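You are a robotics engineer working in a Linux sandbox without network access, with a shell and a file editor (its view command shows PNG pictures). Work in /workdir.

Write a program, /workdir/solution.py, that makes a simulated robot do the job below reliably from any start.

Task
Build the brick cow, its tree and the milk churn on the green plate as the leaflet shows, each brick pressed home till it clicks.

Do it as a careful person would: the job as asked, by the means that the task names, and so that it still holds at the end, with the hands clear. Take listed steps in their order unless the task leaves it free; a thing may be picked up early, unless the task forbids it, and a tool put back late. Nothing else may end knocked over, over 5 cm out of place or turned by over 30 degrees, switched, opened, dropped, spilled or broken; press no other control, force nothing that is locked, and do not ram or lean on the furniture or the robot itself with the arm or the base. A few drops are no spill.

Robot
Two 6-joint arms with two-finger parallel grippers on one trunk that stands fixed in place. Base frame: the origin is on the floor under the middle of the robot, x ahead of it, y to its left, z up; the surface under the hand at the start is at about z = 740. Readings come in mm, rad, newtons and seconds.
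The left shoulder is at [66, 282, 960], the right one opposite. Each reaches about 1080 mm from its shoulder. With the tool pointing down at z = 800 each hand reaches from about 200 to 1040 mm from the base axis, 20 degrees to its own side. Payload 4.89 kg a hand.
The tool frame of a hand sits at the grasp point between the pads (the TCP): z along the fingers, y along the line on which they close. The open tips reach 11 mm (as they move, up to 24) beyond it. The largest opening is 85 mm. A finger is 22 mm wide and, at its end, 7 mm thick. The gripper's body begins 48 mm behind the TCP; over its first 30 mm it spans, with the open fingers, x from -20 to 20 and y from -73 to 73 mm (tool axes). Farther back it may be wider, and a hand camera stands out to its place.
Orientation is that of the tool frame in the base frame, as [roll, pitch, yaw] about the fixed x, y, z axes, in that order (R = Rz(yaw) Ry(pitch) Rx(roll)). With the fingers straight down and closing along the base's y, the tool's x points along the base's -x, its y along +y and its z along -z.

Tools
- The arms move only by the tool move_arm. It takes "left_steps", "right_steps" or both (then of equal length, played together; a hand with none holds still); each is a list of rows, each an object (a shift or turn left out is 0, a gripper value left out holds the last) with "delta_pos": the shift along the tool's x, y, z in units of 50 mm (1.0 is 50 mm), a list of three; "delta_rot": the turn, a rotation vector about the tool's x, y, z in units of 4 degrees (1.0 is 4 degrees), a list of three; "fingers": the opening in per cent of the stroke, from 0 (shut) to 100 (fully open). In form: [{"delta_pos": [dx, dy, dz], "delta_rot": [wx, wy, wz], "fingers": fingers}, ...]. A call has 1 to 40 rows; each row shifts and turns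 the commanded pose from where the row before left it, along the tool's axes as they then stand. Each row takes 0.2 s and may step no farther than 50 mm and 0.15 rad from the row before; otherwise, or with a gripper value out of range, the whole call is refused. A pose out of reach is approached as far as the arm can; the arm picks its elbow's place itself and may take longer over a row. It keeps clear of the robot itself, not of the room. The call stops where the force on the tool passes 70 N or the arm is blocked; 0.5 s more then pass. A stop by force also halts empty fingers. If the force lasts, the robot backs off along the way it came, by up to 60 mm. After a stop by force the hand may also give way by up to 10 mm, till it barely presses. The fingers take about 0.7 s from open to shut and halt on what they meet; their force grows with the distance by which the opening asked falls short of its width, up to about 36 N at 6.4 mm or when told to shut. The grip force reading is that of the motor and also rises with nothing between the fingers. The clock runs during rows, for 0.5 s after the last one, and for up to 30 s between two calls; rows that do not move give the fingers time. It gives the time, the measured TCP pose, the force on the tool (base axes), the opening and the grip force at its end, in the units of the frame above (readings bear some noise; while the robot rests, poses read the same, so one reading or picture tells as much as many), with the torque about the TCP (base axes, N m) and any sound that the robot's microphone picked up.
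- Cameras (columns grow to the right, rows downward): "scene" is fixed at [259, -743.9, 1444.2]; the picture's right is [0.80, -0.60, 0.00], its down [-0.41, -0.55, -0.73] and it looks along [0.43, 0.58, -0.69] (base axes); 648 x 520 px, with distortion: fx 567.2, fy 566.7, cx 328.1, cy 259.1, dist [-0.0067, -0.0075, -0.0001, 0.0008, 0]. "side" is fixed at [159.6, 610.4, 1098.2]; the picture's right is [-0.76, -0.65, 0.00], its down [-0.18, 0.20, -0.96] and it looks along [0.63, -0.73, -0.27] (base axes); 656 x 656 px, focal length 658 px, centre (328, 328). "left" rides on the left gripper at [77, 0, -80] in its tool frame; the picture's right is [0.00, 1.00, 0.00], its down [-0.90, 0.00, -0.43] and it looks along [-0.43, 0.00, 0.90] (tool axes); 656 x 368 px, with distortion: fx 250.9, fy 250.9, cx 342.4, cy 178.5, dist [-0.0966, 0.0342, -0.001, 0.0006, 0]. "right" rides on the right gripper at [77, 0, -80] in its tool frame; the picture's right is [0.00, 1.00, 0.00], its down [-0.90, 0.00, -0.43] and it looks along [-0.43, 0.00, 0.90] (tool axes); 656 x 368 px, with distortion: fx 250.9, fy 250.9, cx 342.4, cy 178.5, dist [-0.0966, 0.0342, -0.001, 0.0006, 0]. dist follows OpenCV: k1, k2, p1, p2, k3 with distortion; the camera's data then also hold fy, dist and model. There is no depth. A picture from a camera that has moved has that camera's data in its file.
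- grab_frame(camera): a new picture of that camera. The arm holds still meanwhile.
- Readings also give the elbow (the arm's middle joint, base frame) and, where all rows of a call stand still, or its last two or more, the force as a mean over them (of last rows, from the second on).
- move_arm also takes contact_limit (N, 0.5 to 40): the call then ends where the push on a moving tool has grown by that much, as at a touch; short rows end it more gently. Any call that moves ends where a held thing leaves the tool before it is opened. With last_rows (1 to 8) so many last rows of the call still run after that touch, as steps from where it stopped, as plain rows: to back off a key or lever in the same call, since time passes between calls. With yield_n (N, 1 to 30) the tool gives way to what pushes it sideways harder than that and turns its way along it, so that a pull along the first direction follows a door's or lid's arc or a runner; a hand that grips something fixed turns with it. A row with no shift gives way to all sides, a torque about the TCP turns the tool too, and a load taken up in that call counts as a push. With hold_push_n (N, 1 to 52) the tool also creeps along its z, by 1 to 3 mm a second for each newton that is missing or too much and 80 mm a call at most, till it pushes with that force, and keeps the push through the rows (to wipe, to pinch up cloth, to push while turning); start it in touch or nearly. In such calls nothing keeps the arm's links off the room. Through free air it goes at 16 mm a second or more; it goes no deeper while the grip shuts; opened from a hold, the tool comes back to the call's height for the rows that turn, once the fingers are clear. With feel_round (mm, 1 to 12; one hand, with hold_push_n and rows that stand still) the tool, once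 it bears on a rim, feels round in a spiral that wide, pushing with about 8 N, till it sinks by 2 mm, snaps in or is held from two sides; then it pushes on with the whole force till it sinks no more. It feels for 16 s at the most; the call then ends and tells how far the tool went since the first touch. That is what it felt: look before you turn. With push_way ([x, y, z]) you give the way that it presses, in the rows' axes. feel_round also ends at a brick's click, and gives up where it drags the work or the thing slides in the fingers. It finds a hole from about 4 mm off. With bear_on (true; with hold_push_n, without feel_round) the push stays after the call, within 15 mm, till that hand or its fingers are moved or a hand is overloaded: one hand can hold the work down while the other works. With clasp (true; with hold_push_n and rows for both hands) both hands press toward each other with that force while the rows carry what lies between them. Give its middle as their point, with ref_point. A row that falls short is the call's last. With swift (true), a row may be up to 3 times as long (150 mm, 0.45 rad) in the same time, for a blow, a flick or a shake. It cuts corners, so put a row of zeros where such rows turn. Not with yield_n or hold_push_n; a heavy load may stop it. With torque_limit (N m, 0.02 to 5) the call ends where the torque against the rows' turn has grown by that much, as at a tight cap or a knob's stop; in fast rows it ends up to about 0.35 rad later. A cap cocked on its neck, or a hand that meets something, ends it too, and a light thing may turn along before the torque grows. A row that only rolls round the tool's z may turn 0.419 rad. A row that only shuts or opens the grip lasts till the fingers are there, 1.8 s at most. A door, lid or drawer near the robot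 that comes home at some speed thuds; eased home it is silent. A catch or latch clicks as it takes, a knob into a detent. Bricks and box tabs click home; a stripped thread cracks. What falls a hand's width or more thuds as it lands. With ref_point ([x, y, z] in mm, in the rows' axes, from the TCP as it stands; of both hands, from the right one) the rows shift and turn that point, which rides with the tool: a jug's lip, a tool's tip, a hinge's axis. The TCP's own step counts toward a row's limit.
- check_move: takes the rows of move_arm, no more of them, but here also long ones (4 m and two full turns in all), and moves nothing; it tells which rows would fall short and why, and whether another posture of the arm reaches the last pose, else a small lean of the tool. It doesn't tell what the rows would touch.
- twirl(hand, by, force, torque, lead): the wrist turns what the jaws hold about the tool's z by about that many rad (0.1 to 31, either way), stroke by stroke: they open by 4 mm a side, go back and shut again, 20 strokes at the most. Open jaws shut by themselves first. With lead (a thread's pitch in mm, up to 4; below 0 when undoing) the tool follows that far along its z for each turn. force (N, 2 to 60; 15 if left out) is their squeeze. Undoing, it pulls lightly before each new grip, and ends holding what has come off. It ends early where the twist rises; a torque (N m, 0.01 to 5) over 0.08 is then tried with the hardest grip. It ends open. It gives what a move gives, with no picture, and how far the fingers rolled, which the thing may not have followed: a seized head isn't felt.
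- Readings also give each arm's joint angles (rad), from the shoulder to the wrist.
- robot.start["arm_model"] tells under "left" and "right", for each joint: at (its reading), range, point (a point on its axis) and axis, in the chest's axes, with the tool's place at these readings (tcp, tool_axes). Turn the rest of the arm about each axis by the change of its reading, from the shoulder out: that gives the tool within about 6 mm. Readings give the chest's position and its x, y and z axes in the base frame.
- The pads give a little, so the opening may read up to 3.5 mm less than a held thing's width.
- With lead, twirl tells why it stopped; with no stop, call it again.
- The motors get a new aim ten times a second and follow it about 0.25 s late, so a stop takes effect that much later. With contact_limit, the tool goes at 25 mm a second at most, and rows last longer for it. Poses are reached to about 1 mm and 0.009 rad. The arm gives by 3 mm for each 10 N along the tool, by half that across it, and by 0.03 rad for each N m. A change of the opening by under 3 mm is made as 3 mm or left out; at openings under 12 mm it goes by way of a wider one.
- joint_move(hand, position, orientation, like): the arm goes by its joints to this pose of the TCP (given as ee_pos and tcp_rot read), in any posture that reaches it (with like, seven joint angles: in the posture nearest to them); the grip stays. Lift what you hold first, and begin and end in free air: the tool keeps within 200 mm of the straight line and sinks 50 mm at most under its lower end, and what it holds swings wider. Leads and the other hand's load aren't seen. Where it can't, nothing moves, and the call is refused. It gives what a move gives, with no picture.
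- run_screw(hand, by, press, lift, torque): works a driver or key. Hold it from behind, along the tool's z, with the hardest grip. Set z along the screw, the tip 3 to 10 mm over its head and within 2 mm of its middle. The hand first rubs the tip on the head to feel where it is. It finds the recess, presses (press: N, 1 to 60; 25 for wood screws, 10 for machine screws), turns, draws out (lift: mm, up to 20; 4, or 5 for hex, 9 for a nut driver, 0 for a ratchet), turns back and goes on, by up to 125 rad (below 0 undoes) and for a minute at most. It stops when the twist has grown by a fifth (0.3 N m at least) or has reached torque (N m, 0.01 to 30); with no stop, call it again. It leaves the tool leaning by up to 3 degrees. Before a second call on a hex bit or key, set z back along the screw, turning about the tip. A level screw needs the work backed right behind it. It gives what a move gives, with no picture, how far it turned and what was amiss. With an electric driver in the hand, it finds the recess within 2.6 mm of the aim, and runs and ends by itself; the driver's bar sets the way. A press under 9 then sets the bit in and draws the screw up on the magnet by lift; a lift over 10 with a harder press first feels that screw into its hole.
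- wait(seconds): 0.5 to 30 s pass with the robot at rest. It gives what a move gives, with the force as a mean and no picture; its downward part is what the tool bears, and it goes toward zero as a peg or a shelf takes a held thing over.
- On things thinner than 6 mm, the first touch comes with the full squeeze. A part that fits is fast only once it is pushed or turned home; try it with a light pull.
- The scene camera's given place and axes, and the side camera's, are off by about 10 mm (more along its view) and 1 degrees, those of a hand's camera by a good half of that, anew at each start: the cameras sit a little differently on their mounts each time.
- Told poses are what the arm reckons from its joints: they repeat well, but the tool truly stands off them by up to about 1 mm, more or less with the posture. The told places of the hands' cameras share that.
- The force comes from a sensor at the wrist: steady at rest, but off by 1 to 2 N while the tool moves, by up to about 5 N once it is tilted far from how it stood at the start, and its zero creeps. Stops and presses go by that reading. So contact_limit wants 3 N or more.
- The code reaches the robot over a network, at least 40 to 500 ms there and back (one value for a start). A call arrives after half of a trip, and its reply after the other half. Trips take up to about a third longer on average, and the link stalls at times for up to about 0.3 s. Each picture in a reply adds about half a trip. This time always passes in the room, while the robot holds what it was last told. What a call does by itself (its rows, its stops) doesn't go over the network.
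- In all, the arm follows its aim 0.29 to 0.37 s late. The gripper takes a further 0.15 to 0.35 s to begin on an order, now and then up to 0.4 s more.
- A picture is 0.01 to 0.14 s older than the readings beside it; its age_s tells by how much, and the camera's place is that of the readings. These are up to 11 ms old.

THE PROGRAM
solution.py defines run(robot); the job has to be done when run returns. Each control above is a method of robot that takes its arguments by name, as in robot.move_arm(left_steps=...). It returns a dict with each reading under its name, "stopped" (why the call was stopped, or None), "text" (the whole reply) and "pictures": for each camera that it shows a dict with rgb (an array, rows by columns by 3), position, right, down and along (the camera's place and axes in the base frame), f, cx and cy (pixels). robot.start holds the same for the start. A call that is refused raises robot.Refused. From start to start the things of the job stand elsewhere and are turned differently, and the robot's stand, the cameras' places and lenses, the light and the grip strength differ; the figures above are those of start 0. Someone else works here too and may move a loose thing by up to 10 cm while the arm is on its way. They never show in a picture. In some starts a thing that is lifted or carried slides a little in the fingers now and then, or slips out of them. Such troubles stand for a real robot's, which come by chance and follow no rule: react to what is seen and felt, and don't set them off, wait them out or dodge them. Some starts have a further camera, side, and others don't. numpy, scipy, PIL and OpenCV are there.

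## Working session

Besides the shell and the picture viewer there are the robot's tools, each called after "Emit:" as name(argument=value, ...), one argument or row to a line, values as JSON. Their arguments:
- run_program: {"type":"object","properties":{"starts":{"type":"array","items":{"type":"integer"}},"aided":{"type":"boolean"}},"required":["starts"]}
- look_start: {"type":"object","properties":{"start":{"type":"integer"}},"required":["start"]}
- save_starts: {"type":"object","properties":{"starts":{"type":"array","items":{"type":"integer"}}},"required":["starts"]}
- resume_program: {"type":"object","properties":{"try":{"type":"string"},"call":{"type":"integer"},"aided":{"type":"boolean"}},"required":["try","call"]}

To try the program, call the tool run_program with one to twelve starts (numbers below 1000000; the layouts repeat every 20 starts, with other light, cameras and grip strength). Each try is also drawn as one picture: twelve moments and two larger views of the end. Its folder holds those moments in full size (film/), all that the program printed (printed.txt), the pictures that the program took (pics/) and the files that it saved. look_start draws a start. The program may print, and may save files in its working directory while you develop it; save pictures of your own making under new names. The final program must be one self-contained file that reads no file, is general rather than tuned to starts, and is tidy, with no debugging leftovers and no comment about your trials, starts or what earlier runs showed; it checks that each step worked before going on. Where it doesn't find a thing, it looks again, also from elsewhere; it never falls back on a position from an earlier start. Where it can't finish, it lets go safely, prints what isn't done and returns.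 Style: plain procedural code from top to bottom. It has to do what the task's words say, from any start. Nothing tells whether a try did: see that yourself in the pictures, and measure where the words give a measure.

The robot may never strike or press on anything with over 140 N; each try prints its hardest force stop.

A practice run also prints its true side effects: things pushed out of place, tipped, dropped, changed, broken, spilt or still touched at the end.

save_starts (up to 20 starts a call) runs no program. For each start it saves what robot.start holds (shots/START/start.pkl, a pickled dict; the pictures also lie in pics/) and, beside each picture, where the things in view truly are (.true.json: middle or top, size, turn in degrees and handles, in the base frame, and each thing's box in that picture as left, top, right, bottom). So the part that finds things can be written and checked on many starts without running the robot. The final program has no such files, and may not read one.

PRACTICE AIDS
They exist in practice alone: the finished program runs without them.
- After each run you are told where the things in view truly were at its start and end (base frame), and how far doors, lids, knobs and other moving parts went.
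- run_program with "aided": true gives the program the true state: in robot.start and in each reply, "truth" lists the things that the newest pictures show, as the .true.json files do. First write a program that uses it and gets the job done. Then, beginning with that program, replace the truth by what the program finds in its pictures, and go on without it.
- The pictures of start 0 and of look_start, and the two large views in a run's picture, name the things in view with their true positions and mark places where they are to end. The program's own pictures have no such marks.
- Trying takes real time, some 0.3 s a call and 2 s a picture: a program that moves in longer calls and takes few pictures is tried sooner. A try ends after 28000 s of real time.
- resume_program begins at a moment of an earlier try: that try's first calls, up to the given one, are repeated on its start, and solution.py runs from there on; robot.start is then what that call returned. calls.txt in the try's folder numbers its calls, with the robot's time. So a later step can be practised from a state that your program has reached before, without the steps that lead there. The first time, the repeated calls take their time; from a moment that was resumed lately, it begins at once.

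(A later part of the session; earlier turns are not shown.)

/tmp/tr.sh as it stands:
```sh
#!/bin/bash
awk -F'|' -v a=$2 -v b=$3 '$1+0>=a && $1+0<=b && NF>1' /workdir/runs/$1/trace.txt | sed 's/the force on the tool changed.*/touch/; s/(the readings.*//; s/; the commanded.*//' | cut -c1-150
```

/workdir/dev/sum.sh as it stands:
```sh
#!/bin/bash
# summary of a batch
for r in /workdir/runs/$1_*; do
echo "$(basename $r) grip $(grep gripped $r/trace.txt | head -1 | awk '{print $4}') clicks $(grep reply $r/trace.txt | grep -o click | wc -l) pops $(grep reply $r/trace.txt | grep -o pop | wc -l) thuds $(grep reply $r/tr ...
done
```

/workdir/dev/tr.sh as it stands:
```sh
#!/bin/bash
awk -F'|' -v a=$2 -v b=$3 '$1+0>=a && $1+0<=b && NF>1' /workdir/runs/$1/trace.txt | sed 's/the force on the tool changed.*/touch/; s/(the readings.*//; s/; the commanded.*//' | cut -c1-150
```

Emit:
run_program(
  starts=[52,53,54,55,56,57,58,59,60,64,66,67],
)

```text
start 52: the program ran to its end; ended at 1138 s after 624 calls; force stops 0; side effects: none; picture: runs/022_start52/film.png
truly, at the start (base frame, mm): green base plate middle [688.0, -80.0, 745.0], turned -89.0 degrees; black two-by-two brick middle [769.0, 397.0, 752.0], turned 104.0 degrees; black two-by-two brick middle [503.0, -387.0, 752.0], turned -20.0 degrees; white two-by-two brick middle [527.0, -20.0, 752.0], turned -143.0 degrees; white two-by-two brick middle [498.0, 266.0, 752.0], turned -115.0 degrees; white two-by-six brick middle [587.0, 309.0, 752.0], turned -135.0 degrees; brown two-by-two brick middle [565.0, 190.0, 752.0], turned 11.0 degrees; white two-by-two brick middle [751.0, 139.0, 752.0], turned 79.0 degrees; brown two-by-three brick middle [651.0, 172.0, 752.0], turned -46.0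 degrees; white two-by-four building plate middle [553.0, 109.0, 745.0], turned 66.0 degrees; red two-by-three brick middle [682.0, 73.0, 752.0], turned -68.0 degrees; white two-by-four brick middle [612.0, -440.0, 752.0], turned 171.0 degrees; brown two-by-four brick middle [502.0, 450.0, 752.0], turned -85.0 degrees; pink two-by-two sloped brick middle [523.0, -309.0, 752.0], turned 172.0 degrees; yellow round brick middle [617.0, -260.0, 752.0], turned 50.0 degrees; yellow round brick middle [661.0, -253.0, 752.0], turned 142.0 degrees
truly, at the end (base frame, mm): green base plate middle [688.0, -78.0, 745.0], turned -90.0 degrees; black two-by-two brick middle [656.0, -62.0, 758.0], turned 90.0 degrees; black two-by-two brick middle [655.0, 1.0, 758.0], turned 0.0 degrees; white two-by-two brick middle [656.0, -63.0, 777.0], turned -90.0 degrees; white two-by-two brick middle [656.0, -31.0, 816.0], turned -180.0 degrees; white two-by-six brick middle [656.0, -31.0, 797.0], turned 90.0 degrees; brown two-by-two brick middle [656.0, 1.0, 816.0], turned 0.0 degrees; white two-by-two brick middle [655.0, 1.0, 777.0], turned 90.0 degrees; brown two-by-three brick middle [656.0, -71.0, 816.0], turned -90.0 degrees; white two-by-four building plate middle [656.0, -15.0, 829.0], turned -90.0 degrees; red two-by-three brick middle [656.0, -71.0, 835.0], turned -90.0 degrees; white two-by-four brick middle [656.0, -79.0, 854.0], turned -90.0 degrees; brown two-by-four brick middle [656.0, -63.0, 873.0], turned 180.0 degrees; pink two-by-two sloped brick middle [656.0, -95.0, 873.0], turned -90.0 degrees; yellow round brick middle [632.0, -71.0, 893.0], turned 76.0 degrees; yellow round brick middle [680.0, -71.0, 892.0], turned 124.0 degrees
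149|271 !put back white 2x2
460|828 !dropped grey round
460|828 !search [573.80 -119.80]
472|842 !voted grey round [612.27 -181.92 755.12] 4.97
484|867 !lying grey round [612.27 -181.92 763.12] 9.33 misfit 6.53 centre [614.17 -181.20 754.63] up [-0.57 -0.82 -0.04] x [-0.03 -0.03 1.00]
484|867 !righting left width 31.45 approach [0.40 0.58 -0.71] release [0.14 -0.69 -0.71] up [0.01 -0.04 1.00] at [482.85 -144.34 739.77]
507|916 !plate found [688.00 -78.00 739.12 -0.00 -0.00 -90.01]
593|1075 !put back lime 2x2
The cow, the tree and the churn are built.
calls 625 real s 789

start 53: the program ran to its end; ended at 834 s after 549 calls; force stops 0; side effects: none; picture: runs/022_start53/film.png
truly, at the start (base frame, mm): green base plate middle [724.0, -218.0, 745.0], turned -7.0 degrees; black two-by-two brick middle [514.0, 86.0, 752.0], turned 32.0 degrees; black two-by-two brick middle [781.0, -106.0, 752.0], turned -148.0 degrees; white two-by-two brick middle [543.0, -370.0, 752.0], turned -45.0 degrees; white two-by-two brick middle [621.0, 198.0, 752.0], turned 24.0 degrees; white two-by-six brick middle [686.0, 11.0, 752.0], turned -138.0 degrees; brown two-by-two brick middle [557.0, -11.0, 752.0], turned 137.0 degrees; white two-by-two brick middle [623.0, 129.0, 752.0], turned -22.0 degrees; brown two-by-three brick middle [574.0, -177.0, 752.0], turned 22.0 degrees; white two-by-four building plate middle [710.0, 199.0, 745.0], turned -105.0 degrees; red two-by-three brick middle [568.0, -90.0, 752.0], turned 127.0 degrees; white two-by-four brick middle [834.0, -500.0, 752.0], turned -164.0 degrees; brown two-by-four brick middle [816.0, 164.0, 752.0], turned 53.0 degrees; pink two-by-two sloped brick middle [606.0, -650.0, 752.0],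 turned -87.0 degrees; yellow round brick middle [670.0, -331.0, 752.0], turned -119.0 degrees; yellow round brick middle [517.0, -248.0, 752.0], turned 63.0 degrees
truly, at the end (base frame, mm): green base plate middle [724.0, -217.0, 745.0], turned -7.0 degrees; black two-by-two brick middle [808.0, -195.0, 758.0], turned -7.0 degrees; black two-by-two brick middle [744.0, -187.0, 758.0], turned 173.0 degrees; white two-by-two brick middle [744.0, -187.0, 777.0], turned -7.0 degrees; white two-by-two brick middle [808.0, -195.0, 777.0], turned -7.0 degrees; white two-by-six brick middle [776.0, -191.0, 797.0], turned 173.0 degrees; brown two-by-two brick middle [808.0, -195.0, 816.0], turned 83.0 degrees; white two-by-two brick middle [776.0, -191.0, 816.0], turned -97.0 degrees; brown two-by-three brick middle [737.0, -186.0, 816.0], turned -7.0 degrees; white two-by-four building plate middle [792.0, -193.0, 829.0], turned 173.0 degrees; red two-by-three brick middle [737.0, -186.0, 835.0], turned 173.0 degrees; white two-by-four brick middle [729.0, -185.0, 854.0], turned 173.0 degrees; brown two-by-four brick middle [744.0, -187.0, 873.0], turned -97.0 degrees; pink two-by-two sloped brick middle [713.0, -183.0, 874.0], turned 173.0 degrees; yellow round brick middle [734.0, -210.0, 893.0], turned -96.0 degrees; yellow round brick middle [740.0, -163.0, 893.0], turned 82.0 degrees
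90|137 !put back black 2x2
105|166 !dropped black 2x2
105|166 !search [769.10 -133.60]
349|513 !search [816.00 164.00]
350|518 !missed right [2.90 0.70 3.70 -0.01 -0.00 0.01] [500.00 -540.00 1000.00] [0.70 -0.70 -0.40]
The cow, the tree and the churn are built.
calls 550 real s 644

start 54: the program ran to its end; ended at 909 s after 591 calls; force stops 0; side effects: none; picture: runs/022_start54/film.png
truly, at the start (base frame, mm): green base plate middle [545.0, -100.0, 745.0], turned -174.0 degrees; black two-by-two brick middle [671.0, 230.0, 752.0], turned 113.0 degrees; black two-by-two brick middle [513.0, 75.0, 752.0], turned 76.0 degrees; white two-by-two brick middle [551.0, -319.0, 752.0], turned 172.0 degrees; white two-by-two brick middle [519.0, 372.0, 752.0], turned 96.0 degrees; white two-by-six brick middle [678.0, 81.0, 752.0], turned 14.0 degrees; brown two-by-two brick middle [570.0, 240.0, 752.0], turned 172.0 degrees; white two-by-two brick middle [482.0, 429.0, 752.0], turned -10.0 degrees; brown two-by-three brick middle [498.0, 231.0, 752.0], turned -162.0 degrees; white two-by-four building plate middle [426.0, 89.0, 745.0], turned 15.0 degrees; red two-by-three brick middle [585.0, 66.0, 752.0], turned -59.0 degrees; white two-by-four brick middle [457.0, -281.0, 752.0], turned -153.0 degrees; brown two-by-four brick middle [739.0, 218.0, 752.0], turned 78.0 degrees; pink two-by-two sloped brick middle [464.0, -487.0, 752.0], turned 105.0 degrees; yellow round brick middle [700.0, -305.0, 752.0], turned -95.0 degrees; yellow round brick middle [524.0, -496.0, 752.0], turned -155.0 degrees
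truly, at the end (base frame, mm): green base plate middle [546.0, -100.0, 745.0], turned -174.0 degrees; black two-by-two brick middle [559.0, -66.0, 758.0], turned 96.0 degrees; black two-by-two brick middle [623.0, -60.0, 758.0], turned 6.0 degrees; white two-by-two brick middle [591.0, -63.0, 816.0], turned -174.0 degrees; white two-by-two brick middle [623.0, -60.0, 777.0], turned 96.0 degrees; white two-by-six brick middle [591.0, -63.0, 797.0], turned 6.0 degrees; brown two-by-two brick middle [623.0, -60.0, 816.0], turned -174.0 degrees; white two-by-two brick middle [559.0, -66.0, 777.0], turned 6.0 degrees; brown two-by-three brick middle [551.0, -67.0, 816.0], turned -175.0 degrees; white two-by-four building plate middle [607.0, -62.0, 829.0], turned 5.0 degrees; red two-by-three brick middle [551.0, -67.0, 835.0], turned -175.0 degrees; white two-by-four brick middle [543.0, -68.0, 854.0], turned -174.0 degrees; brown two-by-four brick middle [559.0, -66.0, 873.0], turned -84.0 degrees; pink two-by-two sloped brick middle [527.0, -69.0, 873.0], turned -174.0 degrees; yellow round brick middle [549.0, -43.0, 893.0], turned -60.0 degrees; yellow round brick middle [554.0, -91.0, 893.0], turned -111.0 degrees
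131|202 !put back white 2x2
274|416 !put back red 2x3
316|478 !search [425.00 90.00]
563|857 !put back lime 2x2
The cow, the tree and the churn are built.
calls 592 real s 677

start 55: the program ran to its end; ended at 917 s after 558 calls; force stops 0; side effects: none; picture: runs/022_start55/film.png
truly, at the start (base frame, mm): green base plate middle [690.0, -174.0, 745.0], turned -84.0 degrees; black two-by-two brick middle [805.0, -125.0, 752.0], turned -70.0 degrees; black two-by-two brick middle [592.0, -384.0, 752.0], turned -35.0 degrees; white two-by-two brick middle [753.0, -387.0, 752.0], turned -24.0 degrees; white two-by-two brick middle [853.0, 20.0, 752.0], turned 24.0 degrees; white two-by-six brick middle [732.0, 32.0, 752.0], turned 79.0 degrees; brown two-by-two brick middle [814.0, 141.0, 752.0], turned 142.0 degrees; white two-by-two brick middle [866.0, 338.0, 752.0], turned 70.0 degrees; brown two-by-three brick middle [625.0, -33.0, 752.0], turned 161.0 degrees; white two-by-four building plate middle [624.0, 171.0, 745.0], turned -170.0 degrees; red two-by-three brick middle [577.0, -96.0, 752.0], turned 4.0 degrees; white two-by-four brick middle [570.0, -188.0, 752.0], turned -91.0 degrees; brown two-by-four brick middle [633.0, 282.0, 752.0], turned -131.0 degrees; pink two-by-two sloped brick middle [844.0, -277.0, 752.0], turned 89.0 degrees; yellow round brick middle [782.0, -338.0, 752.0], turned -19.0 degrees; yellow round brick middle [562.0, -478.0, 752.0], turned -66.0 degrees
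truly, at the end (base frame, mm): green base plate middle [690.0, -173.0, 745.0], turned -84.0 degrees; black two-by-two brick middle [650.0, -97.0, 758.0], turned -84.0 degrees; black two-by-two brick middle [657.0, -161.0, 758.0], turned 6.0 degrees; white two-by-two brick middle [650.0, -97.0, 777.0], turned 6.0 degrees; white two-by-two brick middle [653.0, -129.0, 816.0], turned -83.0 degrees; white two-by-six brick middle [653.0, -129.0, 797.0], turned 96.0 degrees; brown two-by-two brick middle [650.0, -97.0, 816.0], turned -174.0 degrees; white two-by-two brick middle [657.0, -161.0, 777.0], turned 96.0 degrees; brown two-by-three brick middle [658.0, -169.0, 816.0], turned 96.0 degrees; white two-by-four building plate middle [651.0, -113.0, 829.0], turned 96.0 degrees; red two-by-three brick middle [658.0, -169.0, 835.0], turned -84.0 degrees; white two-by-four brick middle [659.0, -177.0, 854.0], turned -84.0 degrees; brown two-by-four brick middle [657.0, -161.0, 873.0], turned -174.0 degrees; pink two-by-two sloped brick middle [661.0, -193.0, 873.0], turned -84.0 degrees; yellow round brick middle [634.0, -172.0, 893.0], turned -12.0 degrees; yellow round brick middle [682.0, -166.0, 893.0], turned -29.0 degrees
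321|509 !no click white 2x4 plate
The cow, the tree and the churn are built.
calls 559 real s 666

start 56: the program ran to its end; ended at 964 s after 525 calls; force stops 0; side effects: none; picture: runs/022_start56/film.png
truly, at the start (base frame, mm): green base plate middle [644.0, -161.0, 745.0], turned -89.0 degrees; black two-by-two brick middle [774.0, 269.0, 752.0], turned 8.0 degrees; black two-by-two brick middle [679.0, -22.0, 752.0], turned 180.0 degrees; white two-by-two brick middle [644.0, -350.0, 752.0], turned 175.0 degrees; white two-by-two brick middle [712.0, 250.0, 752.0], turned 166.0 degrees; white two-by-six brick middle [721.0, 150.0, 752.0], turned 18.0 degrees; brown two-by-two brick middle [580.0, 56.0, 752.0], turned -146.0 degrees; white two-by-two brick middle [762.0, -87.0, 752.0], turned 28.0 degrees; brown two-by-three brick middle [665.0, 38.0, 752.0], turned -173.0 degrees; white two-by-four building plate middle [529.0, 258.0, 745.0], turned -116.0 degrees; red two-by-three brick middle [758.0, -171.0, 752.0], turned 143.0 degrees; white two-by-four brick middle [576.0, -305.0, 752.0], turned -168.0 degrees; brown two-by-four brick middle [847.0, 306.0, 752.0], turned 175.0 degrees; pink two-by-two sloped brick middle [783.0, -293.0, 752.0], turned -2.0 degrees; yellow round brick middle [836.0, -346.0, 752.0], turned 50.0 degrees; yellow round brick middle [524.0, -14.0, 752.0], turned 171.0 degrees
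truly, at the end (base frame, mm): green base plate middle [642.0, -160.0, 745.0], turned -88.0 degrees; black two-by-two brick middle [609.0, -145.0, 758.0], turned 2.0 degrees; black two-by-two brick middle [607.0, -81.0, 758.0], turned -178.0 degrees; white two-by-two brick middle [608.0, -113.0, 816.0], turned -88.0 degrees; white two-by-two brick middle [607.0, -81.0, 777.0], turned -178.0 degrees; white two-by-six brick middle [608.0, -113.0, 797.0], turned -88.0 degrees; brown two-by-two brick middle [607.0, -81.0, 816.0], turned -88.0 degrees; white two-by-two brick middle [609.0, -145.0, 777.0], turned 92.0 degrees; brown two-by-three brick middle [610.0, -153.0, 816.0], turned -88.0 degrees; white two-by-four building plate middle [608.0, -97.0, 829.0], turned -88.0 degrees; red two-by-three brick middle [610.0, -153.0, 835.0], turned -88.0 degrees; white two-by-four brick middle [610.0, -161.0, 854.0], turned -88.0 degrees; brown two-by-four brick middle [610.0, -145.0, 873.0], turned -178.0 degrees; pink two-by-two sloped brick middle [611.0, -177.0, 873.0], turned -88.0 degrees; yellow round brick middle [634.0, -153.0, 892.0], turned 62.0 degrees; yellow round brick middle [586.0, -154.0, 893.0], turned 143.0 degrees
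376|678 !no click yellow round
376|678 !put back yellow round
The cow, the tree and the churn are built.
calls 526 real s 676

start 57: the program ran to its end; ended at 926 s after 623 calls; force stops 1, the hardest at 70 N; side effects: none; picture: runs/022_start57/film.png
truly, at the start (base frame, mm): green base plate middle [553.0, -174.0, 745.0], turned -4.0 degrees; black two-by-two brick middle [643.0, 246.0, 752.0], turned -4.0 degrees; black two-by-two brick middle [540.0, -424.0, 752.0], turned -29.0 degrees; white two-by-two brick middle [478.0, -455.0, 752.0], turned 96.0 degrees; white two-by-two brick middle [554.0, -51.0, 752.0], turned -163.0 degrees; white two-by-six brick middle [429.0, 128.0, 752.0], turned -90.0 degrees; brown two-by-two brick middle [646.0, 90.0, 752.0], turned 152.0 degrees; white two-by-two brick middle [550.0, 10.0, 752.0], turned -149.0 degrees; brown two-by-three brick middle [473.0, 32.0, 752.0], turned -113.0 degrees; white two-by-four building plate middle [497.0, 214.0, 745.0], turned -8.0 degrees; red two-by-three brick middle [651.0, 4.0, 752.0], turned -178.0 degrees; white two-by-four brick middle [648.0, -305.0, 752.0], turned 159.0 degrees; brown two-by-four brick middle [569.0, 100.0, 752.0], turned 58.0 degrees; pink two-by-two sloped brick middle [599.0, -661.0, 752.0], turned 155.0 degrees; yellow round brick middle [514.0, -287.0, 752.0], turned -56.0 degrees; yellow round brick middle [707.0, -482.0, 752.0], turned 137.0 degrees
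truly, at the end (base frame, mm): green base plate middle [552.0, -173.0, 745.0], turned -3.0 degrees; black two-by-two brick middle [570.0, -142.0, 758.0], turned -93.0 degrees; black two-by-two brick middle [634.0, -146.0, 758.0], turned -3.0 degrees; white two-by-two brick middle [602.0, -144.0, 816.0], turned 87.0 degrees; white two-by-two brick middle [570.0, -142.0, 777.0], turned 177.0 degrees; white two-by-six brick middle [602.0, -144.0, 797.0], turned 177.0 degrees; brown two-by-two brick middle [634.0, -146.0, 816.0], turned 87.0 degrees; white two-by-two brick middle [634.0, -146.0, 777.0], turned 177.0 degrees; brown two-by-three brick middle [562.0, -142.0, 816.0], turned 177.0 degrees; white two-by-four building plate middle [618.0, -145.0, 829.0], turned -3.0 degrees; red two-by-three brick middle [562.0, -142.0, 835.0], turned 177.0 degrees; white two-by-four brick middle [555.0, -141.0, 854.0], turned 177.0 degrees; brown two-by-four brick middle [571.0, -142.0, 873.0], turned 87.0 degrees; pink two-by-two sloped brick middle [539.0, -140.0, 873.0], turned 177.0 degrees; yellow round brick middle [564.0, -118.0, 893.0], turned -34.0 degrees; yellow round brick middle [561.0, -166.0, 893.0], turned -170.0 degrees
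120|183 !no click black 2x2
346|498 !search [568.00 100.00]
368|529 !dropped brown 2x4
368|529 !search [572.40 -102.40]
390|558 !dropped brown 2x4
390|558 !search [571.60 -72.80]
597|891 !no click lime 2x2
609|907 !no click lime 2x2
The cow, the tree and the churn are built.
calls 624 real s 695

start 58: the program ran to its end; ended at 911 s after 564 calls; force stops 0; side effects: none; picture: runs/022_start58/film.png
truly, at the start (base frame, mm): green base plate middle [709.0, -159.0, 745.0], turned -87.0 degrees; black two-by-two brick middle [594.0, 241.0, 752.0], turned 82.0 degrees; black two-by-two brick middle [907.0, -334.0, 752.0], turned 124.0 degrees; white two-by-two brick middle [721.0, -294.0, 752.0], turned -4.0 degrees; white two-by-two brick middle [612.0, 139.0, 752.0], turned 163.0 degrees; white two-by-six brick middle [790.0, 223.0, 752.0], turned 169.0 degrees; brown two-by-two brick middle [714.0, 140.0, 752.0], turned -38.0 degrees; white two-by-two brick middle [631.0, 8.0, 752.0], turned -17.0 degrees; brown two-by-three brick middle [908.0, -8.0, 752.0], turned -108.0 degrees; white two-by-four building plate middle [787.0, 43.0, 745.0], turned -156.0 degrees; red two-by-three brick middle [593.0, -74.0, 752.0], turned -119.0 degrees; white two-by-four brick middle [679.0, -459.0, 752.0], turned -47.0 degrees; brown two-by-four brick middle [684.0, 16.0, 752.0], turned -91.0 degrees; pink two-by-two sloped brick middle [644.0, -303.0, 752.0], turned -174.0 degrees; yellow round brick middle [617.0, -354.0, 752.0], turned 55.0 degrees; yellow round brick middle [715.0, -337.0, 752.0], turned -144.0 degrees
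truly, at the end (base frame, mm): green base plate middle [709.0, -160.0, 745.0], turned -87.0 degrees; black two-by-two brick middle [676.0, -145.0, 758.0], turned 3.0 degrees; black two-by-two brick middle [673.0, -81.0, 758.0], turned 93.0 degrees; white two-by-two brick middle [673.0, -81.0, 777.0], turned 3.0 degrees; white two-by-two brick middle [676.0, -145.0, 777.0], turned 93.0 degrees; white two-by-six brick middle [675.0, -113.0, 797.0], turned 93.0 degrees; brown two-by-two brick middle [673.0, -81.0, 816.0], turned 3.0 degrees; white two-by-two brick middle [675.0, -113.0, 816.0], turned -87.0 degrees; brown two-by-three brick middle [677.0, -153.0, 816.0], turned 93.0 degrees; white two-by-four building plate middle [674.0, -97.0, 829.0], turned -87.0 degrees; red two-by-three brick middle [677.0, -153.0, 835.0], turned -87.0 degrees; white two-by-four brick middle [677.0, -161.0, 854.0], turned 93.0 degrees; brown two-by-four brick middle [677.0, -145.0, 873.0], turned -177.0 degrees; pink two-by-two sloped brick middle [678.0, -177.0, 873.0], turned -87.0 degrees; yellow round brick middle [701.0, -152.0, 892.0], turned 58.0 degrees; yellow round brick middle [653.0, -154.0, 893.0], turned -141.0 degrees
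436|709 !search [829.00 -134.00]
478|778 !dropped brown round
478|778 !search [702.40 89.90]
The cow, the tree and the churn are built.
calls 565 real s 696

start 59: the program ran to its end; ended at 812 s after 561 calls; force stops 0; side effects: none; picture: runs/022_start59/film.png
truly, at the start (base frame, mm): green base plate middle [504.0, 26.0, 745.0], turned -1.0 degrees; black two-by-two brick middle [656.0, 133.0, 752.0], turned -105.0 degrees; black two-by-two brick middle [559.0, -203.0, 752.0], turned 172.0 degrees; white two-by-two brick middle [682.0, -294.0, 752.0], turned -87.0 degrees; white two-by-two brick middle [511.0, 426.0, 752.0], turned 124.0 degrees; white two-by-six brick middle [760.0, 89.0, 752.0], turned -123.0 degrees; brown two-by-two brick middle [553.0, 227.0, 752.0], turned 5.0 degrees; white two-by-two brick middle [530.0, 294.0, 752.0], turned -42.0 degrees; brown two-by-three brick middle [544.0, 148.0, 752.0], turned -43.0 degrees; white two-by-four building plate middle [713.0, -79.0, 745.0], turned 42.0 degrees; red two-by-three brick middle [607.0, -118.0, 752.0], turned 162.0 degrees; white two-by-four brick middle [481.0, -91.0, 752.0], turned -89.0 degrees; brown two-by-four brick middle [768.0, 222.0, 752.0], turned -48.0 degrees; pink two-by-two sloped brick middle [528.0, -344.0, 752.0], turned -125.0 degrees; yellow round brick middle [495.0, -163.0, 752.0], turned -151.0 degrees; yellow round brick middle [526.0, -397.0, 752.0], turned 3.0 degrees
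truly, at the end (base frame, mm): green base plate middle [507.0, 26.0, 745.0], turned -1.0 degrees; black two-by-two brick middle [524.0, 57.0, 758.0], turned 179.0 degrees; black two-by-two brick middle [588.0, 57.0, 758.0], turned 179.0 degrees; white two-by-two brick middle [588.0, 57.0, 777.0], turned -91.0 degrees; white two-by-two brick middle [524.0, 57.0, 777.0], turned 89.0 degrees; white two-by-six brick middle [556.0, 57.0, 797.0], turned 179.0 degrees; brown two-by-two brick middle [588.0, 56.0, 816.0], turned -1.0 degrees; white two-by-two brick middle [556.0, 57.0, 816.0], turned -1.0 degrees; brown two-by-three brick middle [516.0, 57.0, 816.0], turned -1.0 degrees; white two-by-four building plate middle [572.0, 57.0, 829.0], turned -1.0 degrees; red two-by-three brick middle [516.0, 57.0, 835.0], turned 179.0 degrees; white two-by-four brick middle [508.0, 57.0, 854.0], turned -1.0 degrees; brown two-by-four brick middle [524.0, 57.0, 873.0], turned -91.0 degrees; pink two-by-two sloped brick middle [492.0, 57.0, 873.0], turned 179.0 degrees; yellow round brick middle [516.0, 81.0, 893.0], turned -135.0 degrees; yellow round brick middle [515.0, 33.0, 893.0], turned 33.0 degrees
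529|765 !search [669.00 -465.00]
The cow, the tree and the churn are built.
calls 562 real s 640

start 60: the program ran to its end; ended at 1050 s after 567 calls; force stops 0; side effects: none; picture: runs/022_start60/film.png
truly, at the start (base frame, mm): green base plate middle [662.0, -115.0, 745.0], turned 34.0 degrees; black two-by-two brick middle [726.0, 323.0, 752.0], turned -10.0 degrees; black two-by-two brick middle [663.0, -407.0, 752.0], turned -46.0 degrees; white two-by-two brick middle [694.0, -485.0, 752.0], turned 137.0 degrees; white two-by-two brick middle [917.0, 186.0, 752.0], turned 135.0 degrees; white two-by-six brick middle [937.0, 48.0, 752.0], turned 92.0 degrees; brown two-by-two brick middle [727.0, 46.0, 752.0], turned 88.0 degrees; white two-by-two brick middle [590.0, 152.0, 752.0], turned -167.0 degrees; brown two-by-three brick middle [675.0, 220.0, 752.0], turned 168.0 degrees; white two-by-four building plate middle [803.0, 44.0, 745.0], turned -130.0 degrees; red two-by-three brick middle [637.0, 55.0, 752.0], turned 40.0 degrees; white two-by-four brick middle [661.0, -342.0, 752.0], turned -171.0 degrees; brown two-by-four brick middle [829.0, 184.0, 752.0], turned 179.0 degrees; pink two-by-two sloped brick middle [626.0, -562.0, 752.0], turned 172.0 degrees; yellow round brick middle [570.0, -513.0, 752.0], turned 98.0 degrees; yellow round brick middle [720.0, -266.0, 752.0], turned 82.0 degrees
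truly, at the end (base frame, mm): green base plate middle [662.0, -116.0, 745.0], turned 33.0 degrees; black two-by-two brick middle [658.0, -80.0, 758.0], turned -57.0 degrees; black two-by-two brick middle [712.0, -45.0, 758.0], turned 33.0 degrees; white two-by-two brick middle [659.0, -80.0, 777.0], turned -147.0 degrees; white two-by-two brick middle [685.0, -63.0, 816.0], turned -147.0 degrees; white two-by-six brick middle [685.0, -63.0, 797.0], turned -147.0 degrees; brown two-by-two brick middle [712.0, -46.0, 816.0], turned 33.0 degrees; white two-by-two brick middle [712.0, -45.0, 777.0], turned 123.0 degrees; brown two-by-three brick middle [652.0, -85.0, 816.0], turned -147.0 degrees; white two-by-four building plate middle [699.0, -54.0, 829.0], turned -147.0 degrees; red two-by-three brick middle [652.0, -85.0, 835.0], turned 33.0 degrees; white two-by-four brick middle [645.0, -89.0, 854.0], turned -147.0 degrees; brown two-by-four brick middle [659.0, -81.0, 873.0], turned 123.0 degrees; pink two-by-two sloped brick middle [632.0, -98.0, 873.0], turned -147.0 degrees; yellow round brick middle [665.0, -105.0, 892.0], turned 153.0 degrees; yellow round brick middle [639.0, -65.0, 893.0], turned 111.0 degrees
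169|315 !no click white 2x2
The cow, the tree and the churn are built.
calls 568 real s 756

start 64: the program ran to its end; ended at 919 s after 503 calls; force stops 0; side effects: none; picture: runs/022_start64/film.png
truly, at the start (base frame, mm): green base plate middle [558.0, -150.0, 745.0], turned -89.0 degrees; black two-by-two brick middle [698.0, -210.0, 752.0], turned 148.0 degrees; black two-by-two brick middle [451.0, -384.0, 752.0], turned -39.0 degrees; white two-by-two brick middle [427.0, -80.0, 752.0], turned 155.0 degrees; white two-by-two brick middle [675.0, -147.0, 752.0], turned -173.0 degrees; white two-by-six brick middle [495.0, 225.0, 752.0], turned 81.0 degrees; brown two-by-two brick middle [684.0, -10.0, 752.0], turned -132.0 degrees; white two-by-two brick middle [630.0, 69.0, 752.0], turned -178.0 degrees; brown two-by-three brick middle [692.0, 217.0, 752.0], turned -9.0 degrees; white two-by-four building plate middle [435.0, 388.0, 745.0], turned -142.0 degrees; red two-by-three brick middle [485.0, 47.0, 752.0], turned 178.0 degrees; white two-by-four brick middle [631.0, -324.0, 752.0], turned -10.0 degrees; brown two-by-four brick middle [518.0, 350.0, 752.0], turned 118.0 degrees; pink two-by-two sloped brick middle [599.0, -465.0, 752.0], turned 134.0 degrees; yellow round brick middle [531.0, -295.0, 752.0], turned 142.0 degrees; yellow round brick middle [589.0, -592.0, 752.0], turned 85.0 degrees
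truly, at the end (base frame, mm): green base plate middle [552.0, -158.0, 745.0], turned -89.0 degrees; black two-by-two brick middle [585.0, -173.0, 758.0], turned -179.0 degrees; black two-by-two brick middle [586.0, -237.0, 758.0], turned 1.0 degrees; white two-by-two brick middle [586.0, -205.0, 816.0], turned -178.0 degrees; white two-by-two brick middle [586.0, -237.0, 777.0], turned -179.0 degrees; white two-by-six brick middle [585.0, -205.0, 797.0], turned 91.0 degrees; brown two-by-two brick middle [586.0, -237.0, 816.0], turned -179.0 degrees; white two-by-two brick middle [585.0, -173.0, 777.0], turned -179.0 degrees; brown two-by-three brick middle [585.0, -165.0, 816.0], turned -89.0 degrees; white two-by-four building plate middle [586.0, -221.0, 829.0], turned 91.0 degrees; red two-by-three brick middle [585.0, -165.0, 835.0], turned 91.0 degrees; white two-by-four brick middle [585.0, -157.0, 854.0], turned 91.0 degrees; brown two-by-four brick middle [585.0, -173.0, 873.0], turned -179.0 degrees; pink two-by-two sloped brick middle [584.0, -141.0, 873.0], turned 91.0 degrees; yellow round brick middle [609.0, -164.0, 893.0], turned 143.0 degrees; yellow round brick middle [561.0, -165.0, 893.0], turned 104.0 degrees
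The cow, the tree and the churn are built.
calls 504 real s 659

start 66: the program ran to its end; ended at 859 s after 560 calls; force stops 0; side effects: none; picture: runs/022_start66/film.png
truly, at the start (base frame, mm): green base plate middle [580.0, -153.0, 745.0], turned -89.0 degrees; black two-by-two brick middle [603.0, 363.0, 752.0], turned 40.0 degrees; black two-by-two brick middle [688.0, -230.0, 752.0], turned 75.0 degrees; white two-by-two brick middle [423.0, -235.0, 752.0], turned -179.0 degrees; white two-by-two brick middle [577.0, 49.0, 752.0], turned -60.0 degrees; white two-by-six brick middle [667.0, 229.0, 752.0], turned 3.0 degrees; brown two-by-two brick middle [603.0, -15.0, 752.0], turned -138.0 degrees; white two-by-two brick middle [503.0, 214.0, 752.0], turned -2.0 degrees; brown two-by-three brick middle [505.0, 116.0, 752.0], turned 12.0 degrees; white two-by-four building plate middle [457.0, 320.0, 745.0], turned -83.0 degrees; red two-by-three brick middle [502.0, -15.0, 752.0], turned -98.0 degrees; white two-by-four brick middle [471.0, -383.0, 752.0], turned 27.0 degrees; brown two-by-four brick middle [417.0, -70.0, 752.0], turned -85.0 degrees; pink two-by-two sloped brick middle [512.0, -535.0, 752.0], turned 122.0 degrees; yellow round brick middle [683.0, -316.0, 752.0], turned 174.0 degrees; yellow round brick middle [429.0, -137.0, 752.0], turned 32.0 degrees
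truly, at the end (base frame, mm): green base plate middle [578.0, -153.0, 745.0], turned -90.0 degrees; black two-by-two brick middle [610.0, -169.0, 758.0], turned 0.0 degrees; black two-by-two brick middle [610.0, -233.0, 758.0], turned 90.0 degrees; white two-by-two brick middle [610.0, -201.0, 816.0], turned -180.0 degrees; white two-by-two brick middle [610.0, -169.0, 777.0], turned 0.0 degrees; white two-by-six brick middle [610.0, -201.0, 797.0], turned -90.0 degrees; brown two-by-two brick middle [611.0, -233.0, 816.0], turned -180.0 degrees; white two-by-two brick middle [611.0, -233.0, 777.0], turned 0.0 degrees; brown two-by-three brick middle [610.0, -161.0, 816.0], turned -90.0 degrees; white two-by-four building plate middle [611.0, -217.0, 829.0], turned -90.0 degrees; red two-by-three brick middle [610.0, -161.0, 835.0], turned -90.0 degrees; white two-by-four brick middle [610.0, -153.0, 854.0], turned 90.0 degrees; brown two-by-four brick middle [610.0, -169.0, 873.0], turned -180.0 degrees; pink two-by-two sloped brick middle [610.0, -137.0, 874.0], turned 90.0 degrees; yellow round brick middle [586.0, -161.0, 893.0], turned -168.0 degrees; yellow round brick middle [634.0, -161.0, 893.0], turned 2.0 degrees
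136|200 !put back white 2x2
279|408 !put back red 2x3
510|769 !put back lime 4x4 plate
The cow, the tree and the churn are built.
calls 561 real s 643

start 67: the program ran to its end; ended at 856 s after 552 calls; force stops 0; side effects: none; picture: runs/022_start67/film.png
truly, at the start (base frame, mm): green base plate middle [665.0, -219.0, 745.0], turned -3.0 degrees; black two-by-two brick middle [463.0, 161.0, 752.0], turned 127.0 degrees; black two-by-two brick middle [488.0, -367.0, 752.0], turned 114.0 degrees; white two-by-two brick middle [507.0, -89.0, 752.0], turned 5.0 degrees; white two-by-two brick middle [661.0, 305.0, 752.0], turned 28.0 degrees; white two-by-six brick middle [530.0, 105.0, 752.0], turned 72.0 degrees; brown two-by-two brick middle [695.0, 7.0, 752.0], turned -15.0 degrees; white two-by-two brick middle [632.0, -4.0, 752.0], turned 49.0 degrees; brown two-by-three brick middle [498.0, 231.0, 752.0], turned 114.0 degrees; white two-by-four building plate middle [737.0, 208.0, 745.0], turned 19.0 degrees; red two-by-three brick middle [567.0, -44.0, 752.0], turned 99.0 degrees; white two-by-four brick middle [594.0, -391.0, 752.0], turned -102.0 degrees; brown two-by-four brick middle [577.0, 331.0, 752.0], turned 110.0 degrees; pink two-by-two sloped brick middle [572.0, -495.0, 752.0], turned 127.0 degrees; yellow round brick middle [478.0, -476.0, 752.0], turned 147.0 degrees; yellow round brick middle [485.0, -563.0, 752.0], turned -120.0 degrees
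truly, at the end (base frame, mm): green base plate middle [665.0, -221.0, 745.0], turned -4.0 degrees; black two-by-two brick middle [747.0, -195.0, 758.0], turned 86.0 degrees; black two-by-two brick middle [683.0, -191.0, 758.0], turned 86.0 degrees; white two-by-two brick middle [747.0, -195.0, 777.0], turned -4.0 degrees; white two-by-two brick middle [715.0, -193.0, 816.0], turned -4.0 degrees; white two-by-six brick middle [715.0, -193.0, 797.0], turned -4.0 degrees; brown two-by-two brick middle [747.0, -195.0, 816.0], turned -4.0 degrees; white two-by-two brick middle [683.0, -191.0, 777.0], turned -4.0 degrees; brown two-by-three brick middle [675.0, -190.0, 816.0], turned 176.0 degrees; white two-by-four building plate middle [731.0, -194.0, 829.0], turned -4.0 degrees; red two-by-three brick middle [675.0, -190.0, 835.0], turned 176.0 degrees; white two-by-four brick middle [667.0, -189.0, 854.0], turned 176.0 degrees; brown two-by-four brick middle [683.0, -190.0, 873.0], turned 86.0 degrees; pink two-by-two sloped brick middle [651.0, -188.0, 873.0], turned 176.0 degrees; yellow round brick middle [677.0, -166.0, 892.0], turned -166.0 degrees; yellow round brick middle [674.0, -214.0, 893.0], turned -93.0 degrees
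364|556 !search [572.00 -496.00]
The cow, the tree and the churn are built.
calls 553 real s 630
```

```bash
cd /workdir && dev/sum.sh 022; grep -n "reply" runs/022_start57/trace.txt | grep -v "click None" | cut -c1-150; dev/tr.sh 022_start57 345 415
```

```text
022_start52 grip 42.80 clicks 20 pops 0 thuds 1 t 619|1125: 149 put back white 2x2;460 dropped grey round;484 righting left;507 plate found;593 put back lime 2x2;
022_start53 grip 41.80 clicks 20 pops 0 thuds 0 t 545|827: 90 put back black 2x2;105 dropped black 2x2;350 missed right;
022_start54 grip 22.50 clicks 20 pops 0 thuds 0 t 586|896: 131 put back white 2x2;274 put back red 2x3;563 put back lime 2x2;
022_start55 grip 27.80 clicks 20 pops 0 thuds 0 t 554|909: 321 no click white 2x4 plate;
022_start56 grip 22.80 clicks 20 pops 0 thuds 0 t 521|955: 376 no click yellow round;376 put back yellow round;
022_start57 grip 43.20 clicks 20 pops 0 thuds 0 t 620|921: 120 no click black 2x2;368 dropped brown 2x4;390 dropped brown 2x4;597 no click lime 2x2;609 no click lime 2x2;
022_start58 grip 29.20 clicks 20 pops 0 thuds 0 t 560|903: 478 dropped brown round;
022_start59 grip 33.00 clicks 22 pops 2 thuds 0 t 557|806: 
022_start60 grip 25.20 clicks 21 pops 1 thuds 0 t 563|1042: 169 no click white 2x2;
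022_start64 grip 33.80 clicks 21 pops 1 thuds 0 t 499|911: 
022_start66 grip 37.30 clicks 20 pops 0 thuds 0 t 556|851: 136 put back white 2x2;279 put back red 2x3;510 put back lime 4x4 plate;
022_start67 grip 42.10 clicks 20 pops 0 thuds 0 t 548|849: 
183:365|523 reply None stopped in row 4 (right hand): the held thing left the tool; the commanded 
190:388|555 reply None stopped in row 9 (right hand): the held thing left the tool; the commanded 
334:620|921 reply click stopped in row 2 (right hand): the force on the tool passed its limit at 70
346|498 sight brown 2x4 scan 0.00 fit 0.24 moved [-5.91 -30.84 0.02 7.77]
346|498 !search [568.00 100.00]
358|511 stock 1 9 of 9 []
358|511 PLAN 11 brown 2x4 right direct 0.65 at [574.00 37.00] grasp [0.00 0.00 0.00] tilt 0.00
360|514 sight brown 2x4 scan 0.84 fit 0.96 moved [0.15 -0.09 0.18 -1.67]
364|521 gripped 31.60 43.70 off [0.09 0.13 -0.31 0.08 -0.06 0.01] seen [0.55 -0.05 -0.01] 0.85 free [0.29 0.35 -0.39]
365|523 reply None stopped in row 4 (right hand): the held thing left the tool
368|529 !dropped brown 2x4
368|529 !search [572.40 -102.40]
380|542 stock 1 9 of 9 []
380|542 PLAN 11 brown 2x4 right direct 0.65 at [574.00 37.00] grasp [0.00 0.00 0.00] tilt 0.00
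382|545 sight brown 2x4 scan 0.79 fit 1.00 moved [0.06 0.41 0.16 -1.73]
386|551 gripped 31.60 43.60 off [0.22 0.20 0.41 0.24 0.02 0.10] seen [0.77 -0.07 -0.06] 0.85 free [0.59 0.32 -0.53]
388|555 reply None stopped in row 9 (right hand): the held thing left the tool
390|558 !dropped brown 2x4
390|558 !search [571.60 -72.80]
402|571 stock 1 9 of 9 []
402|571 PLAN 11 brown 2x4 left direct 1.08 at [577.00 -39.00] grasp [0.00 0.00 180.01] tilt 0.00
405|580 sight brown 2x4 scan 0.77 fit 0.98 moved [-0.67 1.06 -0.43 -0.24]
409|586 gripped 31.60 43.10 off [0.44 -0.09 0.19 -0.31 -0.15 0.01] seen [0.47 0.06 0.07] 0.88 free [1.20 -0.63 -0.68]
412|591 held dx -0.05 [-0.01 -0.03] 0.84 free [1.06 -0.51 -0.67]
412|591 plate [0.46 -0.40 -1.09 -0.14 -0.07 0.26] fit 0.92
412|591 rim 0
412|591 seat [0.01 -0.03 0.03] 0.98
415|596 hover [-0.01 0.14 7.09 0.03 -0.02 -0.16] 0.16 0.00
```

```bash
cd /workdir && grep " plate \[" runs/022_start64/trace.txt | grep -v PLAN | cut -c1-100; grep -i calib runs/022_start64/trace.txt | cut -c1-200
```

```text
66|96 calibrated left [0.44 -1.48 4.63 0.15 -0.15 -0.33] plate [557.12 -150.64 739.49 -0.00 -0.02 91
81|126 calibrated right [5.46 -0.48 14.43 -0.18 0.14 -0.21] plate [557.62 -150.48 739.56 0.01 -0.02 
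90|165 plate [0.17 -0.32 -0.11 0.04 -0.10 0.03] fit 1.00
110|198 plate [0.18 0.43 0.04 0.12 0.07 -0.18] fit 0.97
130|230 plate [-0.16 0.24 0.02 -0.02 -0.09 -0.11] fit 0.94
151|265 plate [-0.26 0.45 0.04 0.06 0.12 0.14] fit 0.96
170|300 plate [-0.21 -0.35 -0.12 -0.09 0.13 -0.22] fit 0.89
192|336 plate [-0.44 1.05 0.36 0.12 -0.02 0.29] fit 0.96
217|376 plate [-0.84 1.39 -0.35 -0.05 0.02 -0.12] fit 0.86
237|415 plate [-0.78 1.05 0.04 0.10 -0.17 0.20] fit 0.97
258|452 plate [0.09 -0.22 0.12 0.08 -0.08 0.05] fit 0.96
278|492 plate [-0.96 0.01 -0.20 -0.01 0.06 0.00] fit 0.93
301|535 plate [0.37 -0.25 0.24 -0.17 0.11 0.03] fit 0.89
321|574 plate [-0.48 0.65 0.21 0.24 0.08 0.05] fit 0.96
341|612 plate [0.42 -0.33 0.01 -0.10 -0.16 0.15] fit 0.90
372|663 plate [-2.03 0.94 -0.12 0.14 0.14 -0.11] fit 0.94
390|698 plate [-0.09 -0.41 0.06 -0.03 0.00 -0.06] fit 0.92
408|733 plate [-0.13 0.33 -0.39 -0.20 -0.04 -0.01] fit 0.99
428|774 plate [-0.21 -0.43 0.11 0.01 -0.01 -0.07] fit 0.94
447|813 plate [-1.04 -0.12 0.05 -0.17 0.03 -0.06] fit 0.94
471|855 plate [-0.08 0.46 -0.02 0.10 -0.03 -0.03] fit 0.89
491|897 plate [0.11 0.64 0.19 0.05 -0.07 0.03] fit 0.88
66|96 calibrated left [0.44 -1.48 4.63 0.15 -0.15 -0.33] plate [557.12 -150.64 739.49 -0.00 -0.02 91.21] worst [0.15 0.12 0.10 0.21 0.16 0.20 0.24]
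81|126 calibrated right [5.46 -0.48 14.43 -0.18 0.14 -0.21] plate [557.62 -150.48 739.56 0.01 -0.02 91.14] worst [0.17 0.13 0.09 0.12 0.20 0.09 0.19]
```

```bash
cd /workdir && dev/tr.sh 022_start57 575 630; dev/tr.sh 022_start57 108 135; for s in 59 60 64; do r=runs/022_start$s; grep -B3 -A8 "reply.*pop" $r/trace.txt | cut -c1-110; done
```

```text
577|861 PLAN 19 lime 2x2 right direct 0.44 at [416.00 -177.00] grasp [0.00 0.00 -90.01] tilt 0.00
580|865 sight lime 2x2 scan 0.78 fit 1.00 moved [-0.20 -0.34 -0.05 2.45]
584|871 gripped 31.60 43.40 off [-0.32 0.10 0.31 0.22 0.13 -0.06] seen [0.24 -0.15 0.06] 0.94 free [0.32 -0.03 -0.20]
587|876 held dx 0.15 [0.06 -0.00] 0.99 free [1.54 -0.97 -1.12]
587|876 plate [-0.54 -0.27 -0.62 0.16 0.09 -0.04] fit 0.94
587|876 rim 0
587|876 seat [-0.04 0.03 0.09] 0.95
590|882 hover [-0.07 0.31 7.43 0.03 -0.30 0.23] 0.35 0.00
591|884  press 6.00 h 3.42 F 4.80 side [1.00 0.38] xy [0.23 -0.12]
592|885  press 8.00 h 3.32 F 10.10 side [2.09 0.98] xy [0.13 -0.12]
593|886  press 10.00 h 3.32 F 15.40 side [3.59 1.39] xy [0.13 -0.12]
594|887  press 12.00 h 3.32 F 20.90 side [4.89 1.90] xy [0.03 -0.13]
597|891 !no click lime 2x2
600|895 plate [-0.15 0.17 0.66 0.01 -0.21 -0.04] fit 0.82
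600|895 rim 0
603|900  press 6.00 h 3.10 F 5.20 side [0.07 1.23] xy [-0.24 -0.48]
604|901  press 8.00 h 3.00 F 10.30 side [2.66 2.21] xy [-0.45 -0.40]
605|902  press 10.00 h 3.00 F 15.40 side [1.97 2.60] xy [-0.34 -0.49]
606|903  press 12.00 h 2.90 F 19.90 side [2.40 1.15] xy [-0.26 -0.18]
607|905  press 14.00 h 2.90 F 25.30 side [4.21 3.49] xy [-0.35 -0.39]
609|907 !no click lime 2x2
612|910 plate [0.37 -0.26 0.17 -0.03 0.04 -0.10] fit 0.82
612|910 rim 0
615|915  press 6.00 h 2.99 F 4.00 side [1.50 0.61] xy [-0.42 -0.36]
616|916  press 8.00 h 2.99 F 9.30 side [2.72 0.91] xy [-0.52 -0.37]
617|917  press 10.00 h 2.89 F 14.60 side [3.81 1.70] xy [-0.52 -0.37]
618|918  press 12.00 h 2.89 F 19.90 side [5.13 2.01] xy [-0.62 -0.37]
619|920  press 14.00 h 2.89 F 25.00 side [6.33 2.71] xy [-0.72 -0.48]
620|921 reply click stopped in row 2 (right hand): the force on the tool passed its limit at 70
620|921  press 16.00 h -1.01 F 1.90 side [0.12 -0.08] xy [-1.65 -0.36]
110|170 held dx -0.34 [-0.11 -0.05] 0.79 free [0.52 0.39 -0.57]
110|170 plate [0.48 -0.21 -0.24 -0.03 -0.02 0.12] fit 1.00
110|170 rim 0
110|170 seat [-0.03 -0.01 -0.01] 1.00
113|174 hover [-0.24 -0.17 7.52 0.10 0.45 0.04] 0.30 0.00
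114|176  press 6.00 h 2.96 F 4.80 side [1.49 0.30] xy [0.09 0.01]
115|177  press 8.00 h 2.86 F 9.30 side [2.96 0.99] xy [0.20 -0.09]
116|178  press 10.00 h 2.86 F 14.50 side [4.34 1.59] xy [0.10 -0.09]
117|179  press 12.00 h 2.76 F 19.30 side [5.82 2.08] xy [0.00 -0.20]
120|183 !no click black 2x2
123|186 plate [0.15 0.97 0.09 -0.03 -0.05 0.09] fit 0.90
123|186 rim 0
126|191  press 6.00 h 3.17 F 4.30 side [0.97 0.66] xy [-0.22 -0.12]
127|192  press 8.00 h 2.87 F 8.80 side [1.87 0.92] xy [-0.20 -0.32]
128|193  press 10.00 h 0.47 F 8.70 side [2.28 0.74] xy [-0.59 -0.74]
129|194 reply click None
129|194  press 12.00 h -0.23 F 11.70 side [3.63 1.83] xy [-0.41 -0.43]
131|196 PLAN 2 white 2x2 right direct 0.33 at [550.00 10.00] grasp [0.00 0.00 0.00] tilt 0.00
133|199 sight white 2x2 scan 0.89 fit 1.00 moved [0.31 0.17 0.67 -0.65]
348|482 hover [-0.24 0.13 6.98 0.03 -0.02 0.09] 0.29 0.00
349|484  press 6.00 h 2.69 F 2.10 side [0.30 -0.11] xy [0.15 0.08]
350|485  press 8.00 h 2.49 F 7.00 side [1.51 -0.43] xy [0.15 0.09]
351|486 reply pop None
351|486  press 10.00 h 1.89 F 10.60 side [1.53 -1.16] xy [0.25 0.29]
352|487 reply click, click None
352|487  press 12.00 h -0.71 F 11.20 side [2.03 -1.25] xy [-0.15 0.00]
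355|491 PLAN 12 pink slope right direct 1.03 at [527.00 -344.00] grasp [0.00 0.00 180.01] tilt 0.00
358|497 sight pink slope scan 0.83 fit 1.00 moved [-0.13 0.93 0.05 -0.78]
362|503 gripped 31.70 32.60 off [0.02 0.26 0.02 -0.19 0.05 -0.08] seen [-0.09 0.11 0.00] 0.90 free [1.17 -1.17
365|511 held dx -0.03 [-0.05 -0.04] 0.96 free [0.61 -0.70 -0.66]
365|511 plate [0.95 0.60 -0.30 0.08 -0.06 -0.12] fit 0.97
--
491|698 seat [0.04 -0.01 0.02] 0.99
494|704 hover [0.36 0.05 7.06 0.08 -0.24 -0.08] 0.38 0.00
495|706  press 6.00 h 3.03 F 4.40 side [1.32 -1.68] xy [-0.22 0.30]
496|707 reply pop None
496|707  press 8.00 h 2.53 F 7.30 side [1.83 -1.98] xy [-0.53 0.40]
497|708  press 10.00 h 1.03 F 9.30 side [2.63 -1.87] xy [-0.33 0.60]
498|709 reply click, click None
498|709  press 12.00 h -0.37 F 11.60 side [2.93 -2.07] xy [-0.43 0.60]
501|713 PLAN 18 lime 4x4 plate right direct 0.34 at [712.00 -190.00] grasp [0.00 0.00 0.00] tilt 0.00
504|721 sight lime 4x4 plate scan 0.85 fit 0.96 moved [-0.16 -0.71 -0.26 -0.97]
508|728 gripped 63.50 32.30 off [-0.25 0.02 -0.21 0.06 0.03 0.04] seen [0.44 0.04 -0.00] 0.98 free [0.15 0.35 
511|735 held dx -0.01 [0.00 0.04] 0.98 free [0.12 0.41 -0.14]
158|296 seat [0.08 0.06 -0.01] 0.90
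161|302 hover [-0.23 -0.70 6.85 -0.38 0.02 -0.07] 0.75 0.00
163|305 hover [0.07 -0.19 6.45 -0.10 0.14 0.04] 0.21 0.00
164|307 reply pop None
164|307  press 6.00 h 4.82 F 9.30 side [2.37 -0.35] xy [-0.17 -0.25]
165|308  press 8.00 h 4.72 F 13.80 side [3.61 -0.45] xy [-0.25 -0.20]
166|310 reply click None
166|310  press 10.00 h 4.62 F 17.80 side [4.43 -0.27] xy [-0.42 -0.09]
169|315 !no click white 2x2
172|318 plate [0.12 0.24 -0.17 -0.00 -0.11 -0.21] fit 0.86
172|318 rim 0
175|324  press 6.00 h 4.11 F 5.60 side [1.42 -0.56] xy [-0.17 -0.04]
495|905  press 6.00 h 3.67 F 6.80 side [-0.16 1.93] xy [-0.04 0.18]
496|906  press 8.00 h 3.57 F 12.40 side [-1.02 3.47] xy [0.06 0.07]
497|908  press 10.00 h 3.57 F 14.60 side [-1.32 3.88] xy [0.15 -0.23]
498|909 reply pop None
498|909  press 12.00 h 3.47 F 19.20 side [-1.59 4.90] xy [-0.06 -0.72]
499|911 reply click, click None
```

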